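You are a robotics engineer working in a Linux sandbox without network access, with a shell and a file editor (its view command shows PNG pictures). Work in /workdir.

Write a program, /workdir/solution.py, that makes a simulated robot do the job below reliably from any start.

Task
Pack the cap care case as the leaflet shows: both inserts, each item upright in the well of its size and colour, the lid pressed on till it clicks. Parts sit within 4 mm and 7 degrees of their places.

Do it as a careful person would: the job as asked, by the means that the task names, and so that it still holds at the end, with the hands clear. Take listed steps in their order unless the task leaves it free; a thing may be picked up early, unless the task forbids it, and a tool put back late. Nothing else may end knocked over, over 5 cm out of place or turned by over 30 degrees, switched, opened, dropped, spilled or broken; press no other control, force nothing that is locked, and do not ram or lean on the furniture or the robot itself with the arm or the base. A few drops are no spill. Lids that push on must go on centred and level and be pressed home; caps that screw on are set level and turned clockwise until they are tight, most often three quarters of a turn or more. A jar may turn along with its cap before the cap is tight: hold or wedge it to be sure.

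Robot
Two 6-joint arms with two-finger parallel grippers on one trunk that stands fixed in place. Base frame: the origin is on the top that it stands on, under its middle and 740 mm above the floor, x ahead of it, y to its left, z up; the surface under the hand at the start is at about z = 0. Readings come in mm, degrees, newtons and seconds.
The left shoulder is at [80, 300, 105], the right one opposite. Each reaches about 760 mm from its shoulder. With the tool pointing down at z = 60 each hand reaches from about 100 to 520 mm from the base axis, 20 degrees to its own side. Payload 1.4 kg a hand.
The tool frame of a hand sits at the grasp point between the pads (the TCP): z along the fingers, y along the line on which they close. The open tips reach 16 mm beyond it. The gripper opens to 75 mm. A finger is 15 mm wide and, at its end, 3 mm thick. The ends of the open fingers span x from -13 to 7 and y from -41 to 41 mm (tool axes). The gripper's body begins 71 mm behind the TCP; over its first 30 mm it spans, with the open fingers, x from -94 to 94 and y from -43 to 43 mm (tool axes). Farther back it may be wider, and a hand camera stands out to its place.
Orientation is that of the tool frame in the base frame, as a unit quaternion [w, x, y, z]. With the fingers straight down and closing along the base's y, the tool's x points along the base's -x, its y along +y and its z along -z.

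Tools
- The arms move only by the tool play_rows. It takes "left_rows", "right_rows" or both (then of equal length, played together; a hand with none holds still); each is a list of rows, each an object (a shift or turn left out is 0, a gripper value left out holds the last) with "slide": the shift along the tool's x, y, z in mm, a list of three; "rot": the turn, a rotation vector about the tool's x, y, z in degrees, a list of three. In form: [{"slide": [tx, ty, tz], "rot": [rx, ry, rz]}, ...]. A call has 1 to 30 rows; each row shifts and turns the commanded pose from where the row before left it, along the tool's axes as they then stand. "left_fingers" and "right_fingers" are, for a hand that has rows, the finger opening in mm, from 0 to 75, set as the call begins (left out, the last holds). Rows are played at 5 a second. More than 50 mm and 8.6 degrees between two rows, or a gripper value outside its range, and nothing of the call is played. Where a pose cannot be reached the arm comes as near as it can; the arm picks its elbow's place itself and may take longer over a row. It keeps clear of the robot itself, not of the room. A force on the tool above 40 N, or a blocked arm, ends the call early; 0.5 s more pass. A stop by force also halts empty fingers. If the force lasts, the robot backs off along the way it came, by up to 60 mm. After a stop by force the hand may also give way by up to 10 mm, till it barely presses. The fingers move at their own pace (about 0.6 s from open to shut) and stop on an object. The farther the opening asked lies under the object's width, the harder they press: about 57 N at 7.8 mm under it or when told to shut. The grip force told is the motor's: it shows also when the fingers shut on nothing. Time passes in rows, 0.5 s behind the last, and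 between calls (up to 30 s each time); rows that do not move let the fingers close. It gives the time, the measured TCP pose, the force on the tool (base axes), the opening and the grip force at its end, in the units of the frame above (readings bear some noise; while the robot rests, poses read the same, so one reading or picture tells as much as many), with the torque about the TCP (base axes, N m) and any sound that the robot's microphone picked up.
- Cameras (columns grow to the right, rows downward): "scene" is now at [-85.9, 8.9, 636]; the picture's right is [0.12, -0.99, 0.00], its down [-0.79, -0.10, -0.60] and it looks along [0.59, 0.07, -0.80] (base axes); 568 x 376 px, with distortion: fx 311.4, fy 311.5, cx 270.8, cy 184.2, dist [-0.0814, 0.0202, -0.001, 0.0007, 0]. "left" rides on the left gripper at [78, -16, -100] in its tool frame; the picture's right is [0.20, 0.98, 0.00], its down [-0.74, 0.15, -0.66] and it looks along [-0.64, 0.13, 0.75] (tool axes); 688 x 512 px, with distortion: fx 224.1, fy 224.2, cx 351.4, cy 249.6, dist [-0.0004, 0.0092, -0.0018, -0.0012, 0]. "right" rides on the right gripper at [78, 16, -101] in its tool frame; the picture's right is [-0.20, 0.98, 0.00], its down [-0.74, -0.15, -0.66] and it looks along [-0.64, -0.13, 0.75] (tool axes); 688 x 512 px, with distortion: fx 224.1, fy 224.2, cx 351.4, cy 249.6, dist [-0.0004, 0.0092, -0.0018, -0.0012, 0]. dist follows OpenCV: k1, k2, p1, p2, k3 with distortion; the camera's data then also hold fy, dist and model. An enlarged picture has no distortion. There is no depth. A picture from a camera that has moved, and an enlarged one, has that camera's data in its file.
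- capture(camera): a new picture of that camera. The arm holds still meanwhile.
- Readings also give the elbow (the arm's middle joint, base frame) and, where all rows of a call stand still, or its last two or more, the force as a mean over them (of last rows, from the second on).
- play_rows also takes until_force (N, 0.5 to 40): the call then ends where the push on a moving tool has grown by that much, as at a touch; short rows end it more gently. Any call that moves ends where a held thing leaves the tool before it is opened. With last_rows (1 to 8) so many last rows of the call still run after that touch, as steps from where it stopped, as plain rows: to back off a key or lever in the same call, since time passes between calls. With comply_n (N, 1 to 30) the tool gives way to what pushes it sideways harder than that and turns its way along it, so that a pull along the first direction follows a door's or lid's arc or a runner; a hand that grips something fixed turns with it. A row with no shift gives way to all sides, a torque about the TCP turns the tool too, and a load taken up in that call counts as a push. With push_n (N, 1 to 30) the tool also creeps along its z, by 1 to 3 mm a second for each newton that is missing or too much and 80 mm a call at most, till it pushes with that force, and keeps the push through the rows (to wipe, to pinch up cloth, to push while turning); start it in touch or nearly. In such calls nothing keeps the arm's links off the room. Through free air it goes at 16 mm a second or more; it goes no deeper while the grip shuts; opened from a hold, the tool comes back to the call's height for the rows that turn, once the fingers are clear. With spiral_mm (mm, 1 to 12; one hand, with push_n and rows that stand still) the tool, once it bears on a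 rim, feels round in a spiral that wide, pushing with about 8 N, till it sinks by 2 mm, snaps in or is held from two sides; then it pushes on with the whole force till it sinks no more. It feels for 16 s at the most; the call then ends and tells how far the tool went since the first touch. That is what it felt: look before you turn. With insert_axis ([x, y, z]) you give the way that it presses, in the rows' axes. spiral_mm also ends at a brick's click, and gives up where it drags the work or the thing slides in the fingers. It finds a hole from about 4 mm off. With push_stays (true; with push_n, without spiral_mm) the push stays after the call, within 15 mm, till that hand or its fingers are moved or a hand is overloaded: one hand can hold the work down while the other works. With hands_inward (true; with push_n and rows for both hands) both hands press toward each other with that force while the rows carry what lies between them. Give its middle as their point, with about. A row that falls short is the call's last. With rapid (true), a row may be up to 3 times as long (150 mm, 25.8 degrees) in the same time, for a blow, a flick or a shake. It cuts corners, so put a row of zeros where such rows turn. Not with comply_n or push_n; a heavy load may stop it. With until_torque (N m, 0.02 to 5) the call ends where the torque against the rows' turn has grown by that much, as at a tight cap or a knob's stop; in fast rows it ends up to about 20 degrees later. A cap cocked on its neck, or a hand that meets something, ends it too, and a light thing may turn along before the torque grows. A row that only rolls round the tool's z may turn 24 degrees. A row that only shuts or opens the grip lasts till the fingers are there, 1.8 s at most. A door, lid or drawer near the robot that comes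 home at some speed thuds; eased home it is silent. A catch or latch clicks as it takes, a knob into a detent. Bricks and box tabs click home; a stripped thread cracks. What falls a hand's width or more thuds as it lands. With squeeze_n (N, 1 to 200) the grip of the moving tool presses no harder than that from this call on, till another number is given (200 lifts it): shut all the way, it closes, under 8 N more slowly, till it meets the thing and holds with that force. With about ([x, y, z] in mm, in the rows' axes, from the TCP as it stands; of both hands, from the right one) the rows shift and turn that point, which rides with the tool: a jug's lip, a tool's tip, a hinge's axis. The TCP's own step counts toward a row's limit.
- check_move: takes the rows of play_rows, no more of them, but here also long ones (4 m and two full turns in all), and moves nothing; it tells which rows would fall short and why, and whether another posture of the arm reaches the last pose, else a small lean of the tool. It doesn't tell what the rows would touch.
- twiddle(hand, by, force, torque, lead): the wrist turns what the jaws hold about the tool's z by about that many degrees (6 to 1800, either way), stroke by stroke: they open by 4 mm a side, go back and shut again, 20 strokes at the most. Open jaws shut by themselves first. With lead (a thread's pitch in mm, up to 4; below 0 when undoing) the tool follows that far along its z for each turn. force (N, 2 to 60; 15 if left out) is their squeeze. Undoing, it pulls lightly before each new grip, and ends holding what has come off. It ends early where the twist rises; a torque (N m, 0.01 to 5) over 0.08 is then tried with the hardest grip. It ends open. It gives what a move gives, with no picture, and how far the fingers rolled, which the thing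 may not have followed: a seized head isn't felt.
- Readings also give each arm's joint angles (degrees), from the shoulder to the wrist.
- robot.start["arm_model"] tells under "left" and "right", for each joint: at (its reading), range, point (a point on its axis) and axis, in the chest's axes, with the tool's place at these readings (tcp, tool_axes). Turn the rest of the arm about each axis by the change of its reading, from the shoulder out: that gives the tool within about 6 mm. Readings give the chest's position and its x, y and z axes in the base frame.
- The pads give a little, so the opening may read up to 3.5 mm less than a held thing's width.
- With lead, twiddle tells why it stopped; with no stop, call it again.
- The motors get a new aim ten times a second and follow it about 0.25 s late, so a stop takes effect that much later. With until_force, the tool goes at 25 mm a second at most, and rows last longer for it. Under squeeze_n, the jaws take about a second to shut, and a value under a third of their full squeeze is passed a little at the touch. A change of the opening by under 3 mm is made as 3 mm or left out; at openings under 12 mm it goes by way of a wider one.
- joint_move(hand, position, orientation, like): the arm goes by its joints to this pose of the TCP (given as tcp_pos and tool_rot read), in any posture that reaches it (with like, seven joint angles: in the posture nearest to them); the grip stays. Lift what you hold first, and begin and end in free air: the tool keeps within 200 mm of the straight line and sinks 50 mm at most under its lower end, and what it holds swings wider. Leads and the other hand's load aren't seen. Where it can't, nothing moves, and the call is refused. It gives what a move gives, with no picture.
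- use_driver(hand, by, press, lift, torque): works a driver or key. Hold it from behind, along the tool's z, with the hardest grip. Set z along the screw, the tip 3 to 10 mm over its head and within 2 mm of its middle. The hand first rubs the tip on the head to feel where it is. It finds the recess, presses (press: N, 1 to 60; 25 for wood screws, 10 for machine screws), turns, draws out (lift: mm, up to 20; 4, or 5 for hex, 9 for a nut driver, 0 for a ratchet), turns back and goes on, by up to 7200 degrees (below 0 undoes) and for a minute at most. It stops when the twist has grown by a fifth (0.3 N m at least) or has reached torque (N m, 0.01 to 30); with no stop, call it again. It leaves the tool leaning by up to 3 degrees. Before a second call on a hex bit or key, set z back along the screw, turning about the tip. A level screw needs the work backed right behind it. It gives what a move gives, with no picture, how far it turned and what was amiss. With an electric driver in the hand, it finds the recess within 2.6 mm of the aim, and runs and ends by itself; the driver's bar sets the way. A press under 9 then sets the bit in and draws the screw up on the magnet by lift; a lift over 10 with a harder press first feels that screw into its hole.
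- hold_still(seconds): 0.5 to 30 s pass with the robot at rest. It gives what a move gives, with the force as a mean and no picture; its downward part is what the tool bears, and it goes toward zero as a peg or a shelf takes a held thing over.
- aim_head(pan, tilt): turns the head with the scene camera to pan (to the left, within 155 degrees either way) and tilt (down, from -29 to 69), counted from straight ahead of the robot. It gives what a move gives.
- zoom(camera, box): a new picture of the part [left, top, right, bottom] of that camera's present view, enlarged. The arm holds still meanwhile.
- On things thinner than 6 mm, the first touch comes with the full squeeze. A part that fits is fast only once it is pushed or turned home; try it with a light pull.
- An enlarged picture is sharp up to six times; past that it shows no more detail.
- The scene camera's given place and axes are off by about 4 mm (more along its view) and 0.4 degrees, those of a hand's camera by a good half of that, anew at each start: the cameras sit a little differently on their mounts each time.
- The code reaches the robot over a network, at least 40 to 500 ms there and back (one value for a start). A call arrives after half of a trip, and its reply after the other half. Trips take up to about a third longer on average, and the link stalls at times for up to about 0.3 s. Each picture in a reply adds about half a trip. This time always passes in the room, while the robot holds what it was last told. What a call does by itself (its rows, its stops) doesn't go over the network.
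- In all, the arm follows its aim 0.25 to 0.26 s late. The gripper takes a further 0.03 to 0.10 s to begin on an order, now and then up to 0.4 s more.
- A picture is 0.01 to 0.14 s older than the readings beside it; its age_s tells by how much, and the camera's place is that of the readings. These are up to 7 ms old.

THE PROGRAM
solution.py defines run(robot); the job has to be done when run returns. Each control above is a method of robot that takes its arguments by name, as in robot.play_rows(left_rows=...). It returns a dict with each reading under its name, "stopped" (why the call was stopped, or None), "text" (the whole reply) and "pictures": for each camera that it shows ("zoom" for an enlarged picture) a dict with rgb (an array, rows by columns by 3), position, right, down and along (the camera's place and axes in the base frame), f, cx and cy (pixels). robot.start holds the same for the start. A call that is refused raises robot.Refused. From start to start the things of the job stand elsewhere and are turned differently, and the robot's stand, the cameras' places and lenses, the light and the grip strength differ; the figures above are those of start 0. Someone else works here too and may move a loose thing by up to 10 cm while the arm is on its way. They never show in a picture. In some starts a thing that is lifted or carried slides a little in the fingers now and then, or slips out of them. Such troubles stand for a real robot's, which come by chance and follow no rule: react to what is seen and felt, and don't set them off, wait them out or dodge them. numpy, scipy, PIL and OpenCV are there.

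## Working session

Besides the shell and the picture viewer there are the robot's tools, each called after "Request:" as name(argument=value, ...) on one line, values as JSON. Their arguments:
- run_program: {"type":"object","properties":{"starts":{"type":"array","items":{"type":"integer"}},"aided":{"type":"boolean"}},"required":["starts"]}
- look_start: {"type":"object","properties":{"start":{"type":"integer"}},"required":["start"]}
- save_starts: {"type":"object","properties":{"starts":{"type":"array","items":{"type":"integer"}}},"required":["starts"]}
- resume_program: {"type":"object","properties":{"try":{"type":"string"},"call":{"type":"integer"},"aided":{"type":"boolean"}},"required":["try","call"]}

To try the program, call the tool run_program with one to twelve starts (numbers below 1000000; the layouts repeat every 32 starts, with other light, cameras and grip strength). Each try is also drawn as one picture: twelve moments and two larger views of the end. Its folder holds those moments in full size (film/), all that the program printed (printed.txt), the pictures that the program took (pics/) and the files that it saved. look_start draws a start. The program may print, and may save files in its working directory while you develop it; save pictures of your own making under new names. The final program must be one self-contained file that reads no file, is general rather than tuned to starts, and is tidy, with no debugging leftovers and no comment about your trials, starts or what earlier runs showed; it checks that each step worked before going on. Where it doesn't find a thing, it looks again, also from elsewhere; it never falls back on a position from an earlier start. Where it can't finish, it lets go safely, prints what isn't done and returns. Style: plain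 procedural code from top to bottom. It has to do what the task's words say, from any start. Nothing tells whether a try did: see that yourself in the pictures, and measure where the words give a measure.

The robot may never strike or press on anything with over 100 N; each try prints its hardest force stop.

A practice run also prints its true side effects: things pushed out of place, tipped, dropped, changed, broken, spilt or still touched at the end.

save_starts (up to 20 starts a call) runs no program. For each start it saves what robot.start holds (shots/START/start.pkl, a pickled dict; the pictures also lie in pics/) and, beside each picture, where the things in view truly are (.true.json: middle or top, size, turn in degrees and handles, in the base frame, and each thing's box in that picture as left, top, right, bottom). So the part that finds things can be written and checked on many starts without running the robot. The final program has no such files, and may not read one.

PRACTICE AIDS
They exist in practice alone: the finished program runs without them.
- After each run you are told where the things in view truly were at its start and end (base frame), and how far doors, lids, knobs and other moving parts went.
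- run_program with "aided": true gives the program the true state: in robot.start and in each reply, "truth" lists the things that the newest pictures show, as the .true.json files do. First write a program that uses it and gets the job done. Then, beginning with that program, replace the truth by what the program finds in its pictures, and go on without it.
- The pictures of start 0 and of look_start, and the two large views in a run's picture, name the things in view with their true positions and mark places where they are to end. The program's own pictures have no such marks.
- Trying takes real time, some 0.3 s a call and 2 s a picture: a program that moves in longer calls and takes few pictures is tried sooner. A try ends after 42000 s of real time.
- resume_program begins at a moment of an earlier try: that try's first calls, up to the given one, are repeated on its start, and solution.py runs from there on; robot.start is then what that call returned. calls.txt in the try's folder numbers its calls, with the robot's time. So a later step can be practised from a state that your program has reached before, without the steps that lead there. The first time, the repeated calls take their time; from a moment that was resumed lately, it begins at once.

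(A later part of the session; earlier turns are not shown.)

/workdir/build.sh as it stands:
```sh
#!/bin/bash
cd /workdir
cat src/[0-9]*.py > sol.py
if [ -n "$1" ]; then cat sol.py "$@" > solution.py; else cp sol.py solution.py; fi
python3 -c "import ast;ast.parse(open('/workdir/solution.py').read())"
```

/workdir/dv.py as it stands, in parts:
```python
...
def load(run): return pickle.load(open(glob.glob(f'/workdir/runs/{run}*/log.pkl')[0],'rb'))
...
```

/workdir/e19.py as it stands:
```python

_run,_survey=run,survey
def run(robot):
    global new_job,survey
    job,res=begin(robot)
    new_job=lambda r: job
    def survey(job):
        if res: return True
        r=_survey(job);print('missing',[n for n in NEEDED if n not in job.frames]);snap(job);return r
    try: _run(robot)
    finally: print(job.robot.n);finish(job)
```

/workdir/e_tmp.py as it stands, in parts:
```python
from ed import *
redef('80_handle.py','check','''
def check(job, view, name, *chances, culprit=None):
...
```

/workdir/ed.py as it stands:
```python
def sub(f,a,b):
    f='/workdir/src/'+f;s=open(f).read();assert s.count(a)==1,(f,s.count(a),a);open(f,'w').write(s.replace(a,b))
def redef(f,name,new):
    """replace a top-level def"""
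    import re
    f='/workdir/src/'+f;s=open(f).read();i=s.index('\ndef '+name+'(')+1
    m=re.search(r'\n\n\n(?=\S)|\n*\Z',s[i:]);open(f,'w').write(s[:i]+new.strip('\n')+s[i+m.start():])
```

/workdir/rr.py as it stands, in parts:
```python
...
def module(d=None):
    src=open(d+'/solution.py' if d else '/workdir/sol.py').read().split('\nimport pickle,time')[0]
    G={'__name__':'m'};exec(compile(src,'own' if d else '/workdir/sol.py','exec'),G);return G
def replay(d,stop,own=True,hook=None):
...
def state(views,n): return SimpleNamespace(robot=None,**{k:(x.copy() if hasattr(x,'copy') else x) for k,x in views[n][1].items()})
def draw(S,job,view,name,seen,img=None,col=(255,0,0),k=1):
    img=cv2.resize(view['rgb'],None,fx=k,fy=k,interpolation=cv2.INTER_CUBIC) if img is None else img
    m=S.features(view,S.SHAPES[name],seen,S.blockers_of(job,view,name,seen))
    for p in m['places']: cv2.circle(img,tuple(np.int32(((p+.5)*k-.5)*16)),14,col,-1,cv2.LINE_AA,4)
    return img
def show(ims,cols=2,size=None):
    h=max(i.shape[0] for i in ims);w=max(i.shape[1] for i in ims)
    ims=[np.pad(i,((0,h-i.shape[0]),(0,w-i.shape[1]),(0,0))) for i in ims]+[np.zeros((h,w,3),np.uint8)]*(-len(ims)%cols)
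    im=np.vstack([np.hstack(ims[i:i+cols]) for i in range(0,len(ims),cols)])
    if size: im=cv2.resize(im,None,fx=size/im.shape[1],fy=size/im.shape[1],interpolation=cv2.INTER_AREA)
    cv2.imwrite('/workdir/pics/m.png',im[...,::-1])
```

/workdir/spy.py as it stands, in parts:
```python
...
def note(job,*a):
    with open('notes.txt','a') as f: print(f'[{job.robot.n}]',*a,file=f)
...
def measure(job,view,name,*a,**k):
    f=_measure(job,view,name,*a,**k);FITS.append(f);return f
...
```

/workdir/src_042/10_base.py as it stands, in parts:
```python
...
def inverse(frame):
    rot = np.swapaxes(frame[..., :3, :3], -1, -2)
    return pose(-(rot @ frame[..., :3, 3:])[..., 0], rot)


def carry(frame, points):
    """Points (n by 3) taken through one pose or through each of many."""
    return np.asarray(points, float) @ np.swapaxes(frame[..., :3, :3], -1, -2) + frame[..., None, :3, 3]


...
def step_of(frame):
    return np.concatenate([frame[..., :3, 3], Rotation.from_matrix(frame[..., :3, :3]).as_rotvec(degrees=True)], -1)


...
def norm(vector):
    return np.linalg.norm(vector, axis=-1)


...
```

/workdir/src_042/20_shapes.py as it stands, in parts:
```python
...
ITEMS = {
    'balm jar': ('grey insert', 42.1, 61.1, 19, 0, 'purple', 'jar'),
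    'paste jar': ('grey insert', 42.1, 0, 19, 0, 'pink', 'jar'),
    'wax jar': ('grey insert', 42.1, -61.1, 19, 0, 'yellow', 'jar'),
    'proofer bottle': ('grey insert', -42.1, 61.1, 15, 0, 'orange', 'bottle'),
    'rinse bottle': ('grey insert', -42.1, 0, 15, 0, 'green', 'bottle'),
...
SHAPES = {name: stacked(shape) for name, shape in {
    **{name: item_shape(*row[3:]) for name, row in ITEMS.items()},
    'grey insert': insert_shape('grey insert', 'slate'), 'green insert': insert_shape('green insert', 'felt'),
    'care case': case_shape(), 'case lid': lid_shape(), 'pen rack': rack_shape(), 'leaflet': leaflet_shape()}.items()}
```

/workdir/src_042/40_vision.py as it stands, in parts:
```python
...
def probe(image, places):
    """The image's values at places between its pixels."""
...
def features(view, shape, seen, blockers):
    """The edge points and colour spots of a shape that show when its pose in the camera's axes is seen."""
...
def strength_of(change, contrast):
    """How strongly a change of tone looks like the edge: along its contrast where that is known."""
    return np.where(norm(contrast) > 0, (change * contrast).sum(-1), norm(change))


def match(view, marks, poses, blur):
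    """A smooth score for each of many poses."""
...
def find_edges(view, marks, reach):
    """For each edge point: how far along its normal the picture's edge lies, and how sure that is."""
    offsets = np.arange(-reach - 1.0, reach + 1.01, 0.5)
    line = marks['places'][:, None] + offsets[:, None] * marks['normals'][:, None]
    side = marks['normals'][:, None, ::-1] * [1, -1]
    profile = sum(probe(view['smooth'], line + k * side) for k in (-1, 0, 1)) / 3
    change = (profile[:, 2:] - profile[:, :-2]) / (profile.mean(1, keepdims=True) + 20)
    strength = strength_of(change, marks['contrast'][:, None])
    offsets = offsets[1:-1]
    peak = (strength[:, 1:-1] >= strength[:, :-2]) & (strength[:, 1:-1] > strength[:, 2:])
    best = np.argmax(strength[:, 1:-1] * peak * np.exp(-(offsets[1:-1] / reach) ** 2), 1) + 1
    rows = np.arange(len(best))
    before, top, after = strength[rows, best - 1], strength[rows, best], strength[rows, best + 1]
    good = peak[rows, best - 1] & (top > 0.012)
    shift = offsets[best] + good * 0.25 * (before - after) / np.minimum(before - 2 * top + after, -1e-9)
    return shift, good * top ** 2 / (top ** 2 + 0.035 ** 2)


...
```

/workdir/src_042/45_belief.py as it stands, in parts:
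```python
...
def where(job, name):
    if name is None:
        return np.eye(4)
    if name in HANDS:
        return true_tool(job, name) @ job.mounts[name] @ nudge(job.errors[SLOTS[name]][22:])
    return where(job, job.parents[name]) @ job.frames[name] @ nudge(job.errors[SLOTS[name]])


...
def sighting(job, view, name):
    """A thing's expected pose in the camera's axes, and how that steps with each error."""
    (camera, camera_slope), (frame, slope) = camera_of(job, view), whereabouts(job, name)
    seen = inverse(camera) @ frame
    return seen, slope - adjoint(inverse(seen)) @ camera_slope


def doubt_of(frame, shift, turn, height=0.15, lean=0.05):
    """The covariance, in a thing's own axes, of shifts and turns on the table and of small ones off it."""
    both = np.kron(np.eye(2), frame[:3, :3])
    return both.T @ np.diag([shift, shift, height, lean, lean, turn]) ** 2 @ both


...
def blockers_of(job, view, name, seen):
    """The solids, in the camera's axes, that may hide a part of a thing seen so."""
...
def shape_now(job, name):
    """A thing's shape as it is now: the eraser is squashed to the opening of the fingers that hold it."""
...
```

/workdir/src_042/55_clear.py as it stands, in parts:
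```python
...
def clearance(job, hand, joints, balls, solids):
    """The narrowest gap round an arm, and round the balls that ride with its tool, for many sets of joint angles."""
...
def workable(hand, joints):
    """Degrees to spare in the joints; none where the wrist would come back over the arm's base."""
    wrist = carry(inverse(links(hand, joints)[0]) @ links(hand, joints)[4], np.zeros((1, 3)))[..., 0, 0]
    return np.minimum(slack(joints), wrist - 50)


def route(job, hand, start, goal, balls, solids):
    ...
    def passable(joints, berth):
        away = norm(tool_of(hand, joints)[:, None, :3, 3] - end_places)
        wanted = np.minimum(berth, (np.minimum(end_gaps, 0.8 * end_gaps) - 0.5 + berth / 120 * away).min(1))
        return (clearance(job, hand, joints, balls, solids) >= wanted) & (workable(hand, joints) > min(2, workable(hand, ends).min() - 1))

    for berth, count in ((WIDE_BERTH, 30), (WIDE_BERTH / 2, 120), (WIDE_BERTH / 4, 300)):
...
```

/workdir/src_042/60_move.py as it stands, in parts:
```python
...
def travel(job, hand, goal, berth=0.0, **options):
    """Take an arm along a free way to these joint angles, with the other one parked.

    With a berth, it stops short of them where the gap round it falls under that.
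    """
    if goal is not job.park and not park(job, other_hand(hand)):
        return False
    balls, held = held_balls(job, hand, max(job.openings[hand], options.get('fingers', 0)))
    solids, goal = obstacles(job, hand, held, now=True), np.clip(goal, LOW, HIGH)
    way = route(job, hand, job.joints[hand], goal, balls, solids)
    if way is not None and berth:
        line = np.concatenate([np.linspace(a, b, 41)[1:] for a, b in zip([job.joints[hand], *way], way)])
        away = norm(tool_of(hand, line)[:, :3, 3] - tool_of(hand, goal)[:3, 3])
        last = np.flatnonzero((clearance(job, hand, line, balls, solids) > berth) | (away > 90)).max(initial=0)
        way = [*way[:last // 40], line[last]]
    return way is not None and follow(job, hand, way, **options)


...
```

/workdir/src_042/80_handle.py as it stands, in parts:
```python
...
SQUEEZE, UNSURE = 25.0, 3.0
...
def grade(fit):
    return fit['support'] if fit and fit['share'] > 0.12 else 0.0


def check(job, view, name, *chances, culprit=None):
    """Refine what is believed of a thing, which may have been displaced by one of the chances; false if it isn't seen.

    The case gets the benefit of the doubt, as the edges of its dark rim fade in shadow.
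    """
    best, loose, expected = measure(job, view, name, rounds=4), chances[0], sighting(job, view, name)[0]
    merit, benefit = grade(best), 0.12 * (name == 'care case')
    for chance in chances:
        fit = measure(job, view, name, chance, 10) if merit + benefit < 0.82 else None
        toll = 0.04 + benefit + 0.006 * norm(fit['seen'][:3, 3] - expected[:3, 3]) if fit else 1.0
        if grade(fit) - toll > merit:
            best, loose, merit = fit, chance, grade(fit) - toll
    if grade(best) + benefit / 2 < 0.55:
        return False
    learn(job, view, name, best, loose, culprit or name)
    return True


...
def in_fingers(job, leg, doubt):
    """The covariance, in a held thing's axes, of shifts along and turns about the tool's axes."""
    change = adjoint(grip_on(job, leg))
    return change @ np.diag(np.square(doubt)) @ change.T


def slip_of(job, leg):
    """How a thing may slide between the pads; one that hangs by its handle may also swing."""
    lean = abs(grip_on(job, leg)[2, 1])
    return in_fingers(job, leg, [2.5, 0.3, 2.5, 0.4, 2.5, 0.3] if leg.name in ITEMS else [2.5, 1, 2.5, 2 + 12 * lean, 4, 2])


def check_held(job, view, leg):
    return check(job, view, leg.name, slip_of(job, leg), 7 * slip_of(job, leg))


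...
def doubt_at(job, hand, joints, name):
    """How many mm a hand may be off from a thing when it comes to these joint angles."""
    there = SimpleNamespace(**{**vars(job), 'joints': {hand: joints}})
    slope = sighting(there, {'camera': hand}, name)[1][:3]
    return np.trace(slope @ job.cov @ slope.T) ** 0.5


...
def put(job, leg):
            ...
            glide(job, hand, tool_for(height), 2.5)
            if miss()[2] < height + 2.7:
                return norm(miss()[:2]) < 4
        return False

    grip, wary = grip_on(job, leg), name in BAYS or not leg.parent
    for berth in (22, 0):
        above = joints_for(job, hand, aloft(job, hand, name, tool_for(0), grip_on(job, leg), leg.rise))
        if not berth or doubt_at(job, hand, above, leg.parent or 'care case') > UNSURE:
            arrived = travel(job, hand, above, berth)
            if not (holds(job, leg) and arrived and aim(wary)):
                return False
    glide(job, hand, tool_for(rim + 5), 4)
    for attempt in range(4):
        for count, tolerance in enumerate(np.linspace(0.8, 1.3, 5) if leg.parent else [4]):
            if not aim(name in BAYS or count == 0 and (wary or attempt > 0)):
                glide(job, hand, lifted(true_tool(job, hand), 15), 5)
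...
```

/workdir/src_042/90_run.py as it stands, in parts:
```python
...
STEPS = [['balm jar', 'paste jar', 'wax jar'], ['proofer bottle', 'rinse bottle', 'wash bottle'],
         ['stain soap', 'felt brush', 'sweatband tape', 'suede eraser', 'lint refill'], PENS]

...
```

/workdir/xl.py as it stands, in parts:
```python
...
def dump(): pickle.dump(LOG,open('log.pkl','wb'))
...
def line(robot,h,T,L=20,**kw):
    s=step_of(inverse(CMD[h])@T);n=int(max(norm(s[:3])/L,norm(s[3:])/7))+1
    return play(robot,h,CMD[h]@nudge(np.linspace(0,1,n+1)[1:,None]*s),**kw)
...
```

```bash
cd /workdir && awk -F'[][]' '$2>=376 && $2<=402' runs/042_start103/notes.txt | sed -E 's/ +/ /g' | cut -c1-170; awk -F'[][]' '$2>=62 && $2<=84' runs/042_start119/notes.txt | sed -E 's/ +/ /g' | cut -c1-170
```

```text
[376] glide to 25 [-0.9 0.8 32.1 3.2 -0.3 -0. ] -> [-0.6 0.4 23.3 0.1 0.4 0.4] [0.1, -4.2, -1.8]
[377] check right suede eraser 0.82/0.7 [-0. 0. 0. -0. -0. -0.] cam 0.0
[377] check right green insert 0.88/0.4 [-0. -0.1 0. 0. -0. 0. ] cam 0.9
[378] glide to 25 [-0.9 -0.8 23. 0.3 0.2 0.3] -> [-0.6 1. 24.8 -0.2 0.1 -0.1] [1.0, -1.6, -1.2]
[379] check right suede eraser 0.79/0.7 0.79/0.7 0.78/0.9 [-0. 0. 0. -0. -0. -0.] cam 0.0
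[379] check right green insert 0.88/0.4 [-0. -0. 0. 0. -0. 0.] cam 0.3
[380] glide to 14 [-0.6 0.5 24.8 -0.2 -0.1 -0.2] -> [ 0.9 0.4 17.8 -0.4 -0.3 -0.2] [-0.2, -0.5, 0.4]
[381] glide to 14 [ 0.9 0.4 17.8 -0.4 -0.3 -0.2] -> [ 1.2 0.1 17.1 -0.3 -0.2 0.3] [-0.3, 0.3, 2.0]
[382] glide to 27 [ 1.2 0.1 17.1 -0.3 -0.2 0.3] -> [-2.7 -0.4 21.9 0.1 0.6 0.3] [0.5, 1.6, 1.2]
[383] check right suede eraser 0.81/0.7 0.82/0.8 0.81/0.9 [ 1.3 4.9 3.1 2. -0.6 0.1] cam 0.0
[383] check right green insert 0.89/0.4 [ 0. 0. 0. 0. -0. -0.] cam 0.9
[385] check scene suede eraser 0.77/0.8 0.81/0.8 [-2.8 -0.4 0.7 -0.4 0.9 -0. ] cam 0.0
[385] check scene green insert 0.87/0.3 [ 1. -0.6 0.1 -0. -0. 0. ] cam 0.1
[386] glide to 25 [-2.6 4.5 26. 1.7 0.7 0.4] -> [ 1.3 1.2 24.8 0.5 -0. -0.1] [1.2, 3.1, 0.0]
[387] check right suede eraser 0.68/0.7 0.76/0.9 0.77/0.9 [ 1.3 5.9 3.8 2.3 -0.4 -1.7] cam 0.0
[387] check right green insert 0.90/0.3 [ 0. -0. 0. 0. -0. 0.] cam 1.0
[388] glide to 42 [ 2.5 6.7 27. 3.1 -0.8 -2. ] -> [ 2.7 6.8 40.5 3.1 -0.5 -2. ] [-0.2, -0.8, -1.7]
[388] PUT FAILED ([175.0, 65.0, 63.0], -91.0, 3) [165.7 66.7 47.1]
[388] PLAN suede eraser right held tilt 14 lean -1 w 18 cost 0.1 None [ 150. -120. -0.] 2s ([175.0, 65.0, 63.0], -91.0, 3) [165.7 66.7 47.1]
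[388] doubt 2.0
[390] check right suede eraser 0.45/0.9 0.72/0.7 0.83/0.7 [ -2.3 -11. -5.8 -4.2 0.7 0.9] cam 0.0
[392] check scene suede eraser 0.82/0.2 [ 0.3 0.1 -0.1 0. -0. -0. ] cam 0.0
[392] PUT FAILED ([152.0, -110.0, 42.0], 1.0, 6) [ 151. -108.5 19. ]
[392] PLAN suede eraser right held tilt 10 lean -0 w 18 cost 3.1 green insert [ 0.3 -61.1 -0. ] 0s ([152.0, -110.0, 42.0], 1.0, 6) [ 151. -108.5 19. ]
[392] doubt 1.2
[394] check right suede eraser 0.75/0.7 0.84/0.8 0.84/0.8 [-0.3 -0.8 0. -3.5 0.6 -0. ] cam 0.0
[394] check right green insert 0.91/0.3 [-0. 0. -0. 0. 0. 0.] cam 0.5
[395] glide to 25 [ 1.2 1.4 34. -3.4 0.5 -0.2] -> [-0.1 -0.7 24.6 -0.3 -0.1 0.1] [-0.4, -6.0, -2.6]
[396] check right suede eraser 0.83/0.8 [-0. 0.1 0.2 -0. 0.1 -0. ] cam 0.0
[396] check right green insert 0.91/0.3 [-0. 0. -0. 0. 0. 0.] cam 0.6
[397] glide to 25 [ 0.9 -0.7 24.5 -0.4 -0.2 -0. ] -> [-3. -1.1 24.5 -0. 0.3 -0.1] [-0.3, 3.0, 0.3]
[398] check right suede eraser 0.85/0.8 [ 0. -0.1 -0.1 -0. 0. -0. ] cam 0.0
[398] check right green insert 0.91/0.3 [ 0. 0. -0. 0. 0. 0.] cam 0.5
[399] glide to 25 [-1.7 -1.4 24.5 -0.1 0.1 -0.1] -> [-1.8 -0.5 24.2 -0.1 -0. -0.1] [-0.6, -0.4, -0.3]
[400] check right suede eraser 0.79/0.8 0.80/0.8 0.81/0.8 [ 0. -0.1 -0.1 -0. -0. 0. ] cam 0.0
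[400] check right green insert 0.91/0.3 [ 0. 0. -0. 0. 0. -0.] cam 1.1
[401] glide to 25 [-0.4 -1.8 24.3 -0.2 -0.1 -0. ] -> [ 0.2 -1. 24.6 0.1 0. 0.2] [-0.1, 0.4, 1.1]
[402] check right suede eraser 0.83/0.8 [-0. 0. 0. 0. 0. -0.] cam 0.0
[402] check right green insert 0.90/0.3 [-0. -0. 0. -0. 0. 0.] cam 0.4
[62] check right green insert 0.87/0.8 [ 0. 0. 0. 0. 0. -0.] cam 0.8
[63] glide err [ 0.1 -0.6 -1.5 0. -0.1 -0.3]
[65] glide err [ 1. 0.4 0.1 0. 0. -0. ]
[66] check right green insert 0.84/0.8 [-1.2 0.5 0.2 -0.1 0.2 0.4] cam 0.1
[66] take 11.4 ([538.0, -452.0, 43.0], 91.0, 0) [-0.2 0.4 -1.4 -0. -0. 0.1]
[66] doubt 3.5
[68] check right green insert 0.85/0.8 [-0. -0. -0. 0. -0. 0.1] cam 0.0
[68] check right care case 0.88/0.2 [-0. -0. 0. 0. -0. 0.] cam 4.5
[70] check scene green insert 0.91/0.7 [ 0.6 0.9 -0.1 -0.1 0.1 0.2] cam 0.1
[70] CHECK FAILED scene care case 0.47/0.6 0.49/0.6 [0. 0. 0. 0. 0. 0.] cam 0.0
[72] check right green insert 0.86/0.8 [ 0. -0. -0. -0. -0. 0.] cam 0.0
[72] check right care case 0.87/0.3 [-0. -0. 0. 0. -0. 0.] cam 1.1
[74] check scene green insert 0.92/0.7 [ 0. 0.2 0. -0. 0. 0. ] cam 0.0
[74] check scene care case 0.59/0.3 0.77/0.2 [ 0. 0. -0. 0. -0. 0.] cam 0.0
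[75] glide to 31 [ 0.3 -0.1 43.2 0.4 -0.2 -0.2] -> [-0.1 0.3 30. 0.2 -0.1 0.1] [1.4, 3.4, -0.8]
[76] check right green insert 0.87/0.8 [ 0. -0. 0. -0. -0. 0.] cam 0.0
[76] check right care case 0.89/0.3 [-0. -0. 0. 0. 0. 0.] cam 0.7
[78] check scene green insert 0.92/0.7 [ 0. 0.2 0.1 0. -0. 0.1] cam 0.0
[78] CHECK FAILED scene care case 0.46/0.4 0.53/0.4 [0. 0. 0. 0. 0. 0.] cam 0.0
[79] glide to 20 [ 0.1 -0.1 29.8 0.3 -0. 0.1] -> [-0.2 0.7 21.2 0.1 0.1 0. ] [-0.5, 0.3, -0.5]
[80] glide to 15 [-0.2 0.7 21.2 0.1 0.1 0. ] -> [ 0.1 1. 15.6 -0.1 0.1 0. ] [0.7, -0.6, -1.2]
[81] glide to -1 [ 0.1 1. 15.6 -0.1 0.1 0. ] -> [ 0.2 0.5 0.7 0.3 -0.2 -0.2] [0.9, -0.4, 1.7]
[83] glide err [ 0.2 0.5 3.8 0.1 0.1 -0.1]
[84] check right green insert 0.90/0.8 [ 0.3 -0. 0. 0. 0. 0.1] cam 0.9
[84] put ([193.0, 14.0, 27.0], -172.0, 0) [192.3 13.9 6. ]
[84] PLAN green insert left tilt -0 lean 0 w 32 cost 2.5 care case [74.5 0. 6. ] 0s ([193.0, 14.0, 27.0], -172.0, 0) [192.3 13.9 6. ]
```

```bash
cd /workdir && cat > t.py <<'E'
from rr import *
ims=[]
for run,n,name in (('041_start110',311,'felt brush'),('041_start110',329,'felt brush'),('042_start103',387,'suede eraser')):
    job,S,views=replay(run,n+1)
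    j=state(views,n);v=views[n][0]
    a=S.sighting(j,v,name)[0]
    j2=state(views,n);j2.errors=job.errors;j2.frames=job.frames;b=S.sighting(j2,v,name)[0]
    S.SHAPES=dict(S.SHAPES);S.SHAPES[name]=S.shape_now(j,name)
    v=dict(v);v['rgb']=np.uint8(np.clip(v['image']*1.3,0,255))
    ims+=[v['rgb'][60:450,150:540].repeat(1,0),draw(S,j,v,name,a)[60:450,150:540],draw(S,j,v,name,b,col=(0,255,255))[60:450,150:540]]
    print(views[n][2][name]['centre'],views[n][2][name]['tilt'],S.carry(S.where(j,name),[[0,0,22]]),S.carry(S.where(j2,name),[[0,0,22]]))
show(ims,3,1500)
E
OMP_NUM_THREADS=1 python t.py
```

```text
[289.0, -289.0, 49.0] 1 [[ 287.1 -291.1   51.6]] [[ 285.6 -293.4   53.9]]
[287.0, -289.0, 50.0] 2 [[ 287.6 -289.3   52.4]] [[ 289.3 -287.2   54.7]]
[176.0, 65.0, 50.0] 3 [[171.5  64.8  52.4]] [[166.6  66.5  55.8]]
```

View /workdir/pics/m.png

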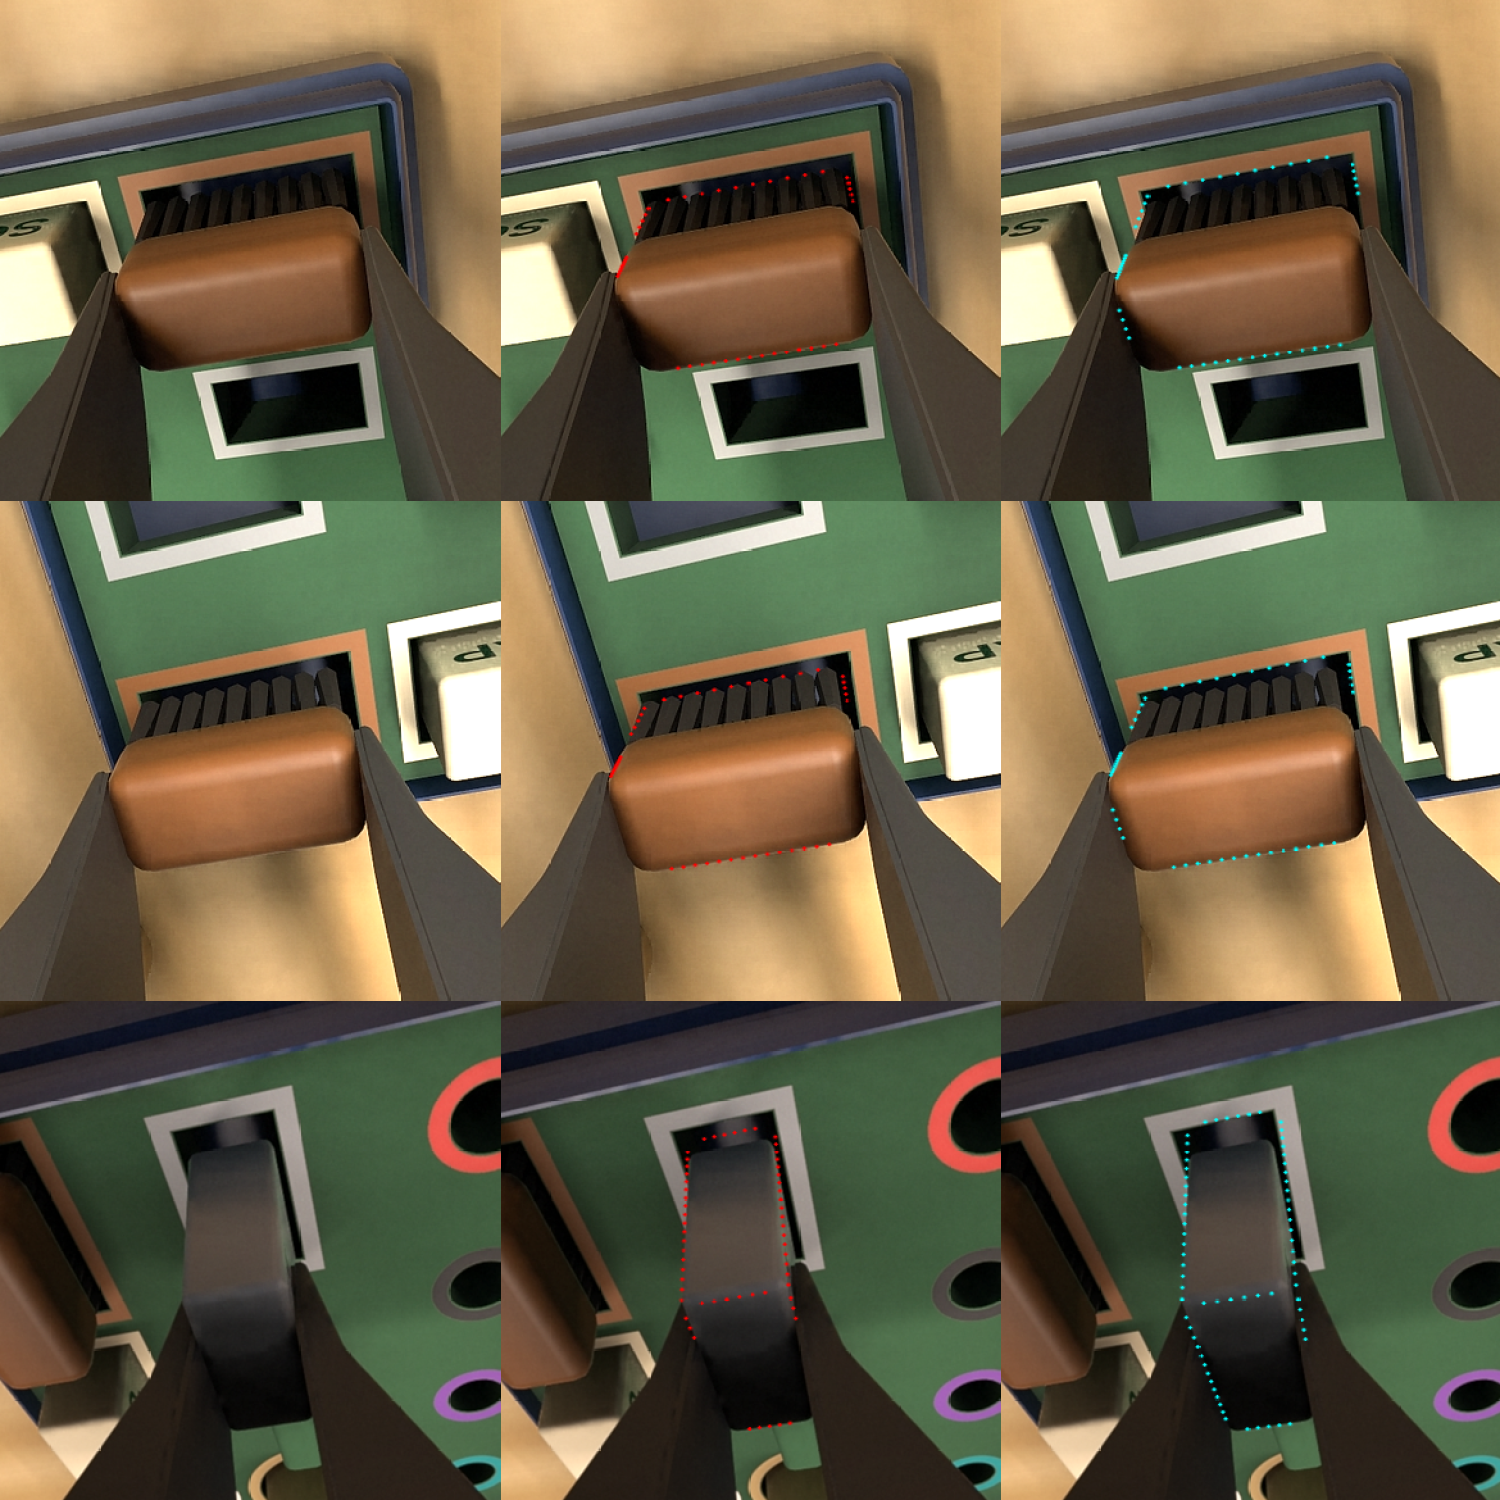

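```bash
cd /workdir && cat > t.py <<'E'
import glob,re,numpy as np
np.set_printoptions(precision=1,suppress=True,linewidth=170)
tot=0
for d in sorted(glob.glob('runs/04[12]_*')+glob.glob('runs/039_*')):
    held=None
    for l in open(d+'/notes.txt'):
        m=re.match(r'\[(\d+)\] PLAN (\w+ \w+(?: pen)?) ',l)
        if m: cur=m.group(2)
        m=re.match(r'\[(\d+)\]\s+check (left|right) (\w+ \w+(?: pen)?) (.*) \[(.*)\] cam 0.0',l)
        if m and m.group(3)==cur and 'insert' not in cur and 'lid' not in cur:
            v=np.array(m.group(5).split(),float);tot+=1
            if np.linalg.norm(v[:3])>1.8: print(d[5:].replace('_start','/'),m.group(1),cur,m.group(4),v)
print(tot)
E
python t.py
```

```text
039/102 168 balm jar 0.55/0.9 0.91/0.9 [ 0.5 -0.1 -4.7 -0.  -0.8 -0. ]
039/102 196 paste jar 0.49/0.9 0.88/0.9 [ 0.4  0.2 -4.4  0.5 -0.8 -0. ]
039/71 233 rinse bottle 0.45/0.8 0.79/0.9 [-2.2 -1.7 -8.5 -0.3 -0.9 -0. ]
039/71 323 rinse bottle 0.72/0.9 0.84/0.9 [ 2.6  1.4 -5.1  0.   0.5 -0.1]
039/74 555 black fabric pen 0.93/0.7 [ 1.8  1.1 -0.9 -0.2 -0.6 -0. ]
039/89 396 suede eraser 0.68/0.6 0.76/0.6 [-0.1 -3.4  1.4 -5.1  0.1 -0.1]
039/94 464 suede eraser 0.41/0.4 0.82/0.6 [-0.2 13.4  9.6 10.8 -0.9  1.5]
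039/94 469 suede eraser 0.75/0.8 0.81/0.8 [ 1.1 -1.4 -0.5 -1.4 -1.8  0.8]
039/96 288 stain soap 0.68/0.8 0.70/0.8 0.87/0.8 [-1.   1.5  1.3 -0.4 -0.3 -3.8]
041/103 392 suede eraser 0.63/0.7 0.84/0.7 0.83/0.7 [-0.1 -0.8 -3.4  1.3 -0.3  0.1]
041/105 370 rinse bottle 0.80/0.8 0.83/0.8 0.83/0.8 [-0.6 -0.7 -1.9  0.  -0.1 -0. ]
041/110 307 felt brush 0.78/0.7 0.85/0.7 0.85/0.7 [-1.2  0.9  1.3  0.4  0.7 -0.1]
041/110 311 felt brush 0.78/0.7 0.86/0.7 0.86/0.7 [-3.9  1.4  2.3  1.   4.5  0.1]
041/110 313 felt brush 0.79/0.7 0.87/0.7 0.87/0.7 [ 2.7  0.8  1.3  0.7 -5.5  0.7]
041/110 316 felt brush 0.75/0.7 0.85/0.8 0.85/0.8 [-0.7  1.3  3.   0.2 -1.7  0.1]
041/110 320 felt brush 0.73/0.8 0.88/0.8 0.82/0.9 [-4.1  1.1  2.5  0.9  7.7 -0.1]
041/110 323 felt brush 0.50/0.9 0.67/0.8 0.80/0.6 [ 7.1 -5.5 -9.7 -1.8 -3.5  0.2]
041/110 329 felt brush 0.73/0.6 0.94/0.7 [-3.3  1.6  2.4  1.   2.9  0.4]
041/110 335 felt brush 0.65/0.7 0.82/0.6 0.83/0.6 [ 4.1 -3.1 -4.5 -1.2 -1.4 -0.4]
041/110 342 felt brush 0.79/0.6 0.87/0.8 0.87/0.8 [-5.4  1.7  2.7  0.8  6.   0.3]
041/110 344 felt brush 0.69/0.8 0.84/0.8 0.85/0.8 [-7.6  1.1  3.6 -0.3  8.6 -0.3]
041/110 348 felt brush 0.62/0.9 0.64/0.9 0.84/0.7 [ 13.3  -2.5  -5.2   0.3 -11.2   0.9]
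041/112 223 paste jar 0.85/0.9 [ 0.1  0.1 -2.2  0.3 -0.6  0. ]
041/112 298 rinse bottle 0.76/0.9 0.86/0.9 0.86/0.9 [-0.5 -1.2 -4.4 -0.9  0.3 -0. ]
041/113 343 stain soap 0.65/0.9 0.88/0.8 0.89/0.8 [-1.7  0.5 -4.8  0.6  1.2  0.2]
041/113 349 stain soap 0.66/0.8 0.88/0.9 0.89/0.9 [-0.4  0.7 -3.3  1.1 -1.9  0.5]
041/113 351 stain soap 0.79/0.8 0.91/0.8 [ 0.4 -0.9 -2.  -0.9  1.1 -0.3]
041/121 316 felt brush 0.56/0.8 0.80/0.8 0.81/0.7 [-0.2  1.4 -5.1  3.3 -0.1  0.4]
042/103 203 wax jar 0.75/0.8 0.92/0.8 [-0.5 -0.4 -4.6 -0.5  1.1 -0. ]
042/103 383 suede eraser 0.81/0.7 0.82/0.8 0.81/0.9 [ 1.3  4.9  3.1  2.  -0.6  0.1]
042/103 387 suede eraser 0.68/0.7 0.76/0.9 0.77/0.9 [ 1.3  5.9  3.8  2.3 -0.4 -1.7]
042/103 390 suede eraser 0.45/0.9 0.72/0.7 0.83/0.7 [ -2.3 -11.   -5.8  -4.2   0.7   0.9]
042/117 325 felt brush 0.76/0.6 0.84/0.6 0.84/0.6 [-0.5 -1.5  0.9 -1.9  0.2  0.5]
042/118 137 paste jar 0.77/0.9 0.89/0.9 [-0.1 -0.  -3.6  0.1 -0.   0. ]
042/118 287 felt brush 0.79/0.7 0.84/0.7 0.86/0.8 [ 0.6  1.7  1.2  1.  -0.3  0.9]
042/123 309 sweatband tape 0.64/0.9 0.92/0.9 [ 0.2 -0.2 -3.9 -0.3 -0.8 -0. ]
1562
```

```bash
cd /workdir && python - <<'E'
from ed import *
redef('80_handle.py','check_held','''
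def without_edges(job, view, name):
    """A view with a thing's edges blanked out, lest they be taken for those of a thing in front of it."""
    fit, free = measure(job, view, name), view['free'].copy()
    if grade(fit) > 0.55:
        marks = features(view, SHAPES[name], fit['seen'], blockers_of(job, view, name, fit['seen']))
        along = 2.2 * view['f'] / fit['seen'][2, 3] * marks['normals'][:, ::-1] * [1, -1]
        cv2.polylines(free, np.int32(marks['places'][:, None] + along[:, None] * [[-1], [1]] + 0.5), False, 0, 4)
    return {**view, 'free': free}


def check_held(job, view, leg):
    """Check a thing in the fingers; if an item has slid, then most likely straight down."""
    slip = likely = slip_of(job, leg)
    if leg.name in ITEMS:
        likely = in_fingers(job, leg, [0.5, 0.2, 0.5, 0.3, 0.8, 0.3]) + doubt_of(where(job, leg.name), 0, 0, 4, 0)
        view = without_edges(job, view, leg.parent) if leg.parent in job.frames else view
    return check(job, view, leg.name, likely, 7 * slip)
''')
sub('40_vision.py',"""    strength = strength_of(change, marks['contrast'][:, None])
    offsets = offsets[1:-1]
    peak = (strength[:, 1:-1] >= strength[:, :-2]) & (strength[:, 1:-1] > strength[:, 2:])
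""","""    strength = strength_of(change, marks['contrast'][:, None])
    offsets = offsets[1:-1]
    peak = (strength[:, 1:-1] >= strength[:, :-2]) & (strength[:, 1:-1] > strength[:, 2:])
    peak &= probe(view['free'], line[:, 2:-2]) > 0.5
""")
sub('55_clear.py',"""        return (clearance(job, hand, joints, balls, solids) >= wanted) & (workable(hand, joints) > min(2, workable(hand, ends).min() - 1))
""","""        bent = (workable(hand, joints) > min(2, workable(hand, ends).min() - 1)) & (joints[:, 2] > min(42, ends[:, 2].min() - 1))
        return bent & (clearance(job, hand, joints, balls, solids) >= wanted)
""")
sub('60_move.py',"""        last = np.flatnonzero((clearance(job, hand, line, balls, solids) > berth) | (away > 90)).max(initial=0)
""","""        last = np.argmax(np.append((clearance(job, hand, line, balls, solids) < berth)[1:] & (away[1:] < 90), True))
""")
sub('80_handle.py',"if not berth or doubt_at(job, hand, above, leg.parent or 'care case') > UNSURE:","if not berth or name == 'case lid' or doubt_at(job, hand, above, leg.parent or 'care case') > UNSURE:")
E
./build.sh spy.py e19.py
cat > t.py <<'E'
from rr import *
import itertools
N=SimpleNamespace(**module())
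cases={'039_start102':[168,196],'039_start71':[233,323],'039_start89':[396],'039_start94':[464,469],'039_start96':[288],'041_start103':[392],'041_start110':[307,311,313,316,320,323,329,335,342,344,348],
'041_start112':[223,298],'041_start113':[343,349,351],'041_start121':[316],'042_start103':[203,383,387,390],'042_start117':[325],'042_start118':[137,287],'042_start123':[309]}
data=[]
for run,ns in cases.items():
    done=set()
    for n in ns[::-1]:
        if n in done: continue
        def hook(G,job):
            c0=G['check_held']
            def ch(job,view,leg):
                if job.robot.n in ns:
                    st={k:(x.copy() if hasattr(x,'copy') else x) for k,x in vars(job).items() if k not in('robot','reply','lenses')}
                    data.append((run,job.robot.n,st,{k:v for k,v in view.items() if k not in('tones','smooth')},leg));done.add(job.robot.n)
                return c0(job,view,leg)
            G['check_held']=ch
        try: replay(run,n+1,hook=hook)
        except Exception as e: print(run,n,repr(e))
data.sort(key=lambda d:d[:2])
pickle.dump(data,open('held.pkl','wb'));print(len(data))
E
OMP_NUM_THREADS=1 python t.py
```

```text
DIVERGED at 380 aim_head play_rows
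33
```

```bash
cd /workdir && cat > h14.py <<'E'
from rr import *
G=module();N=SimpleNamespace(**G)
F=[];m0=G['measure']
def ms(*a,**k):
    f=m0(*a,**k);F.append(f);return f
G['measure']=ms
for run,n,st,view,leg in pickle.load(open('held.pkl','rb')):
    job=SimpleNamespace(robot=None,**st);view['tones']={};view['smooth']=cv2.GaussianBlur(view['image'],(0,0),0.7);view.pop('robot',None)
    b=N.where(job,leg.name);F.clear();r=N.check_held(job,view,leg)
    print(run[1:].replace('_start','/'),n,leg.name[:6],r,' '.join(f"{N.grade(f):.2f}" for f in F),N.step_of(N.inverse(b)@N.where(job,leg.name)))
E
OMP_NUM_THREADS=1 python h14.py
```

```text
39/102 168 balm j True 0.92 0.82 0.91 [ 0.5  0.  -4.7  0.1 -0.6 -0. ]
39/102 196 paste  True 0.86 0.74 0.89 0.88 [ 0.4  0.3 -4.5  0.5 -0.7 -0. ]
39/71 233 rinse  True 0.80 0.52 0.85 0.86 [  0.3  -0.4 -14.   -0.5   0.1  -0. ]
39/71 323 rinse  True 0.80 0.72 0.80 0.84 [ 2.7  1.4 -5.2  0.   0.5 -0. ]
39/89 396 suede  True 0.88 0.71 0.84 0.85 [-0.4 -3.1  1.  -5.   1.   0.3]
39/94 464 suede  True 0.90 0.34 0.71 0.91 [ 0.3 18.7  8.6 20.2 -0.7 -0. ]
39/94 469 suede  True 0.90 [ 0.7  0.9 -0.3  0.9 -0.5 -0.4]
39/96 288 stain  True 0.89 0.71 0.83 0.84 [-0.2  1.2  1.2 -0.3 -0.8 -1.5]
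41/110 307 felt b True 0.91 0.78 0.88 [-0.6  0.4  0.6  0.1  0.5 -0.1]
41/110 311 felt b True 0.92 0.74 0.80 0.82 [ 0.3 -0.6 -2.2  0.9  1.7  0.4]
41/110 313 felt b True 0.92 0.79 0.82 0.87 [ 2.7  0.8  1.3  0.7 -5.5  0.8]
41/110 316 felt b True 0.90 0.75 0.82 0.84 [ 1.  -2.9 -4.7 -0.7  2.6 -0.2]
41/110 320 felt b True 0.91 0.72 0.74 0.74 [-0.   0.1  0.1  0.   0.   0. ]
41/110 323 felt b True 0.50 0.51 0.80 [ 7.1 -5.5 -9.7 -1.8 -3.5  0.2]
41/110 329 felt b True 0.84 0.73 0.75 0.75 [ 0.1 -0.9 -0.6 -0.3  0.4  0.1]
41/110 335 felt b True 0.65 0.67 0.83 [ 4.1 -3.1 -4.5 -1.2 -1.4 -0.4]
41/110 342 felt b True 0.86 0.76 0.82 0.81 [ 0.1 -0.1 -0.2 -0.  -0.1 -0. ]
41/110 344 felt b True 0.86 0.65 0.71 0.83 [ 3.7  1.1  3.  -0.  -9.1  0.1]
41/110 348 felt b True 0.93 0.59 0.62 0.84 [ 13.3  -2.5  -5.2   0.2 -11.2   0.9]
41/112 223 paste  True 0.87 0.85 [ 0.1  0.1 -2.2  0.3 -0.5 -0. ]
41/112 298 rinse  True 0.82 0.76 0.86 0.86 [-0.5 -1.2 -4.4 -0.9  0.3 -0. ]
41/113 343 stain  True 0.86 0.74 0.90 [-1.3  0.2 -5.7  0.3  1.1  0.1]
41/113 349 stain  True 0.91 0.66 0.89 0.90 [ 0.2 -0.3 -5.5 -0.2 -0.7  0. ]
41/113 351 stain  True 0.92 0.79 0.91 [ 0.2 -0.8 -1.6 -0.9  1.  -0.3]
41/121 316 felt b True 0.89 0.56 0.79 0.81 [-0.2  1.4 -5.1  3.3 -0.1  0.4]
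42/103 203 wax ja True 0.84 0.74 0.92 [-0.5 -0.3 -4.7 -0.4  0.9 -0. ]
42/103 383 suede  True 0.88 0.79 0.79 0.83 [-0.   0.1  0.1  0.1  0.  -0. ]
42/103 387 suede  True 0.90 0.68 0.68 0.67 [ 0.1 -0.  -0.  -0.  -0.   0.1]
42/103 390 suede  True 0.45 0.62 0.83 [ -2.3 -11.   -5.8  -4.2   0.7   0.9]
42/117 325 felt b True 0.90 0.76 0.82 0.84 [-0.4 -1.7  1.1 -2.   0.2  0.2]
42/118 137 paste  True 0.87 0.77 0.90 [-0.  -0.  -3.6  0.   0.   0. ]
42/118 287 felt b True 0.90 0.80 0.80 0.86 [ 0.6  1.6  1.1  1.  -0.3  0.9]
42/123 309 sweatb True 0.89 0.63 0.92 [ 0.2 -0.2 -3.9 -0.2 -0.6 -0. ]
```

```bash
cd /workdir && python - <<'E'
from ed import *
sub('80_handle.py',"""    for chance in chances:
        fit = measure(job, view, name, chance, 10) if merit + benefit < 0.82 else None
        toll = 0.04 + benefit + 0.006""","""    for rank, chance in enumerate(chances, 1):
        fit = measure(job, view, name, chance, 10) if merit + benefit < 0.82 else None
        toll = 0.04 * rank + benefit + 0.006""")
E
./build.sh spy.py e19.py
grep -H -B3 -A4 'STOP the held' runs/0[34]*/notes.txt | grep -E 'STOP|take|SEARCH|PLAN' | sed -E 's/ +/ /g; s/runs.//; s/.notes.txt//' | cut -c1-170 | head -30; ls -d runs/03[5-9]* runs/04* | wc -l
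```

```text
45
```

```bash
cd /workdir && grep -l 'left the tool' runs/*/notes.txt runs/*/printed.txt runs/*/calls.txt 2>/dev/null | head; grep -H 'left the' runs/*/notes.txt | cut -c1-200 | head; grep -c . runs/042_start103/calls.txt; sed -n 100,103p runs/042_start103/calls.txt | cut -c1-200
```

```text
runs/035_start67/notes.txt
runs/037_start71/notes.txt
runs/041_start105/notes.txt
runs/041_start113/notes.txt
runs/035_start67/notes.txt:[69] STOP stopped in row 5 (right hand): the held thing left the tool; the commanded pose is now the measured one
runs/035_start67/notes.txt:[461] STOP stopped in row 7 (left hand): the held thing left the tool; the commanded pose is now the measured one
runs/037_start71/notes.txt:[477] STOP stopped in row 1 (left hand): the held thing left the tool; the commanded pose is now the measured one
runs/037_start71/notes.txt:[491] STOP stopped in row 5 (left hand): the held thing left the tool; the commanded pose is now the measured one
runs/041_start105/notes.txt:[224] STOP stopped in row 4 (right hand): the held thing left the tool; the commanded pose is now the measured one
runs/041_start113/notes.txt:[615] STOP stopped in row 5 (left hand): the held thing left the tool; the commanded pose is now the measured one
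577
100 180.7 s aim_head
101 180.9 s zoom
102 183.0 s play_rows
103 183.2 s zoom
```

```bash
cd /workdir && f(){ awk -F'[][]' -v a=$2 -v b=$3 '$2>=a && $2<=b' runs/$1/notes.txt | sed -E 's/ +/ /g' | cut -c1-170; echo; }; f 041_start105 221 234; f 041_start113 612 625; f 037_start71 474 493 | grep -v check
```

```text
[222] glide err [ 0.7 0.1 -1. 0. 0. -0. ]
[223] check right green insert 0.88/0.8 [ 0.1 1. -3.7 1.8 -0.1 0.2] cam 0.5
[223] take 11.4 ([570.0, -348.0, 40.0], -92.0, 2) [-2.2 -0. -3.6 0. 1.6 0.1]
[223] doubt 1.7
[224] STOP stopped in row 4 (right hand): the held thing left the tool; the commanded pose is now the measured one
[224] TRAVEL FAILED right [ 56.8 34.7 64. 68.8 100.6 46.8] [ 3.7 43. 46.5 69.2 93.1 4.6]
[224] FORGET green insert ([568.0, -331.0, 21.0], -92.0, 0)
[224] PUT FAILED ([568.0, -331.0, 21.0], -92.0, 0) 
[227] SEARCH green insert 0s ([568.0, -331.0, 21.0], -92.0, 0) (array([ 567.4, -330.1, 21. ]), 0)
[227] PLAN green insert right tilt 16 lean 0 w 12 cost 0.3 care case [74.5 -0. 6. ] 1s ([568.0, -331.0, 21.0], -92.0, 0) [ 567.4 -330.1 0. ]
[230] doubt 7.3
[231] check right green insert 0.92/0.9 [ 1.7 0.1 0. -0. -0. -0.1] cam 0.6
[233] check right green insert 0.89/0.8 [ 0. 0. 0. -0. 0. 0.] cam 0.4
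[234] glide err [0.5 0.3 3.4 0.1 0.6 0.1]

[613] glide err [ 9.7 -4.1 5.9 1.1 1.6 -1. ]
[614] check left case lid 0.75/0.6 0.75/0.6 0.75/0.6 [-0.4 -0.3 0.5 -0.2 0.2 0. ] cam 0.1
[614] take 23.7 None [ 0.7 -0. 1.5 0.4 0.1 -0.3]
[614] doubt 2.1
[615] STOP stopped in row 5 (left hand): the held thing left the tool; the commanded pose is now the measured one
[615] TRAVEL FAILED left [ 54.7 43.2 35.6 66. 66.3 -27.7] [ -2.9 18.2 73.9 64.4 61.6 -45.7]
[615] FORGET case lid None
[615] PUT FAILED None 
[618] SEARCH case lid 0s None (array([493.5, 305.3, 47. ]), 0)
[618] PLAN case lid left tilt 38 lean 0 w 24 cost 2.4 care case [-0. 0. 19.] 1s None [493.5 305.3 0. ]
[621] doubt 7.3
[622] check left case lid 0.77/0.7 0.77/0.7 [-1. 0.3 -0. 0. 0. -0.1] cam 0.8
[624] check left case lid 0.80/0.7 0.81/0.7 [ 0.2 -0. -0. -0. -0. 0.1] cam 0.4
[625] glide err [ 0.2 1.3 -0.6 0. -0.1 -0.1]

[475] glide err [ 3.1 1.4 2.6 -0.6 0.5 0.2]
[476] TAKE FAILED 15.2 None [ -2.3 -0.3 -19.6 -0.3 0.7 0.4]
[476] PLAN case lid left held tilt 23 lean 0 w 16 cost 0.0 None [290. 560. -0.] 1s None [460. 572.9 -0.4]
[476] doubt 2.6
[477] STOP stopped in row 1 (left hand): the held thing left the tool; the commanded pose is now the measured one
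[477] TRAVEL FAILED left [-48. 2.1 100.4 53.2 92.4 -4.2] [-31.1 36.5 58.9 63.9 107.2 33. ]
[477] FORGET case lid None
[477] PUT FAILED None 
[480] PLAN case lid left tilt 24 lean 0 w 24 cost 0.8 care case [ 0. 0. 19.] 4s None [455.5 565.1 0. ]
[480] doubt 7.3
[485] glide err [ 1. 0.1 2.4 -0.2 0.2 0. ]
[487] glide err [ 3. -0.5 1.7 -0.2 0.5 0. ]
[489] glide err [ 5.6 1.9 3.4 -0.6 1. 0.4]
[490] take 23.6 None [ 1.6 -0.1 1.3 0.3 0.3 -0.3]
[490] doubt 1.8
[491] STOP stopped in row 5 (left hand): the held thing left the tool; the commanded pose is now the measured one
[491] TRAVEL FAILED left [ 38.3 -15.2 112.6 66.7 72.9 -49.7] [-28.1 13.5 74.6 64.8 116.1 31.3]
[491] FORGET case lid None
[491] PUT FAILED None 
```

```bash
cd /workdir && cat > e22.py <<'E'

# dev: emulate slips out of the fingers early in a carry
_play=play
DROPS={}
def play(job,hand,aims,**o):
    n=getattr(job,'now',None)
    if not DROPS:
        r=np.random.default_rng(int(abs(job.robot.start['left_tcp_pos'][2])*10));DROPS['r']=r
        for group in (STEPS[0],STEPS[1],STEPS[2][:2],STEPS[2][2:],STEPS[3]): DROPS[group[r.integers(len(group))]]=1
    if DROPS.get(n) and job.parents.get(n)==hand and getattr(job,'leg',None) and len(aims)>8:
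        DROPS[n]=0;k=int(DROPS['r'].integers(3,8))
        _play(job,hand,aims[:k]);note(job,'NOTE DROP',n,where(job,n)[:3,3])
        _play(job,hand,[job.aims[hand]],fingers=job.openings[hand]+10);_play(job,hand,[job.aims[hand]]*3);_play(job,hand,[job.aims[hand]],fingers=0)
        return False
    return _play(job,hand,aims,**o)
E
./build.sh spy.py e19.py e22.py
```

```text
(no output)
```

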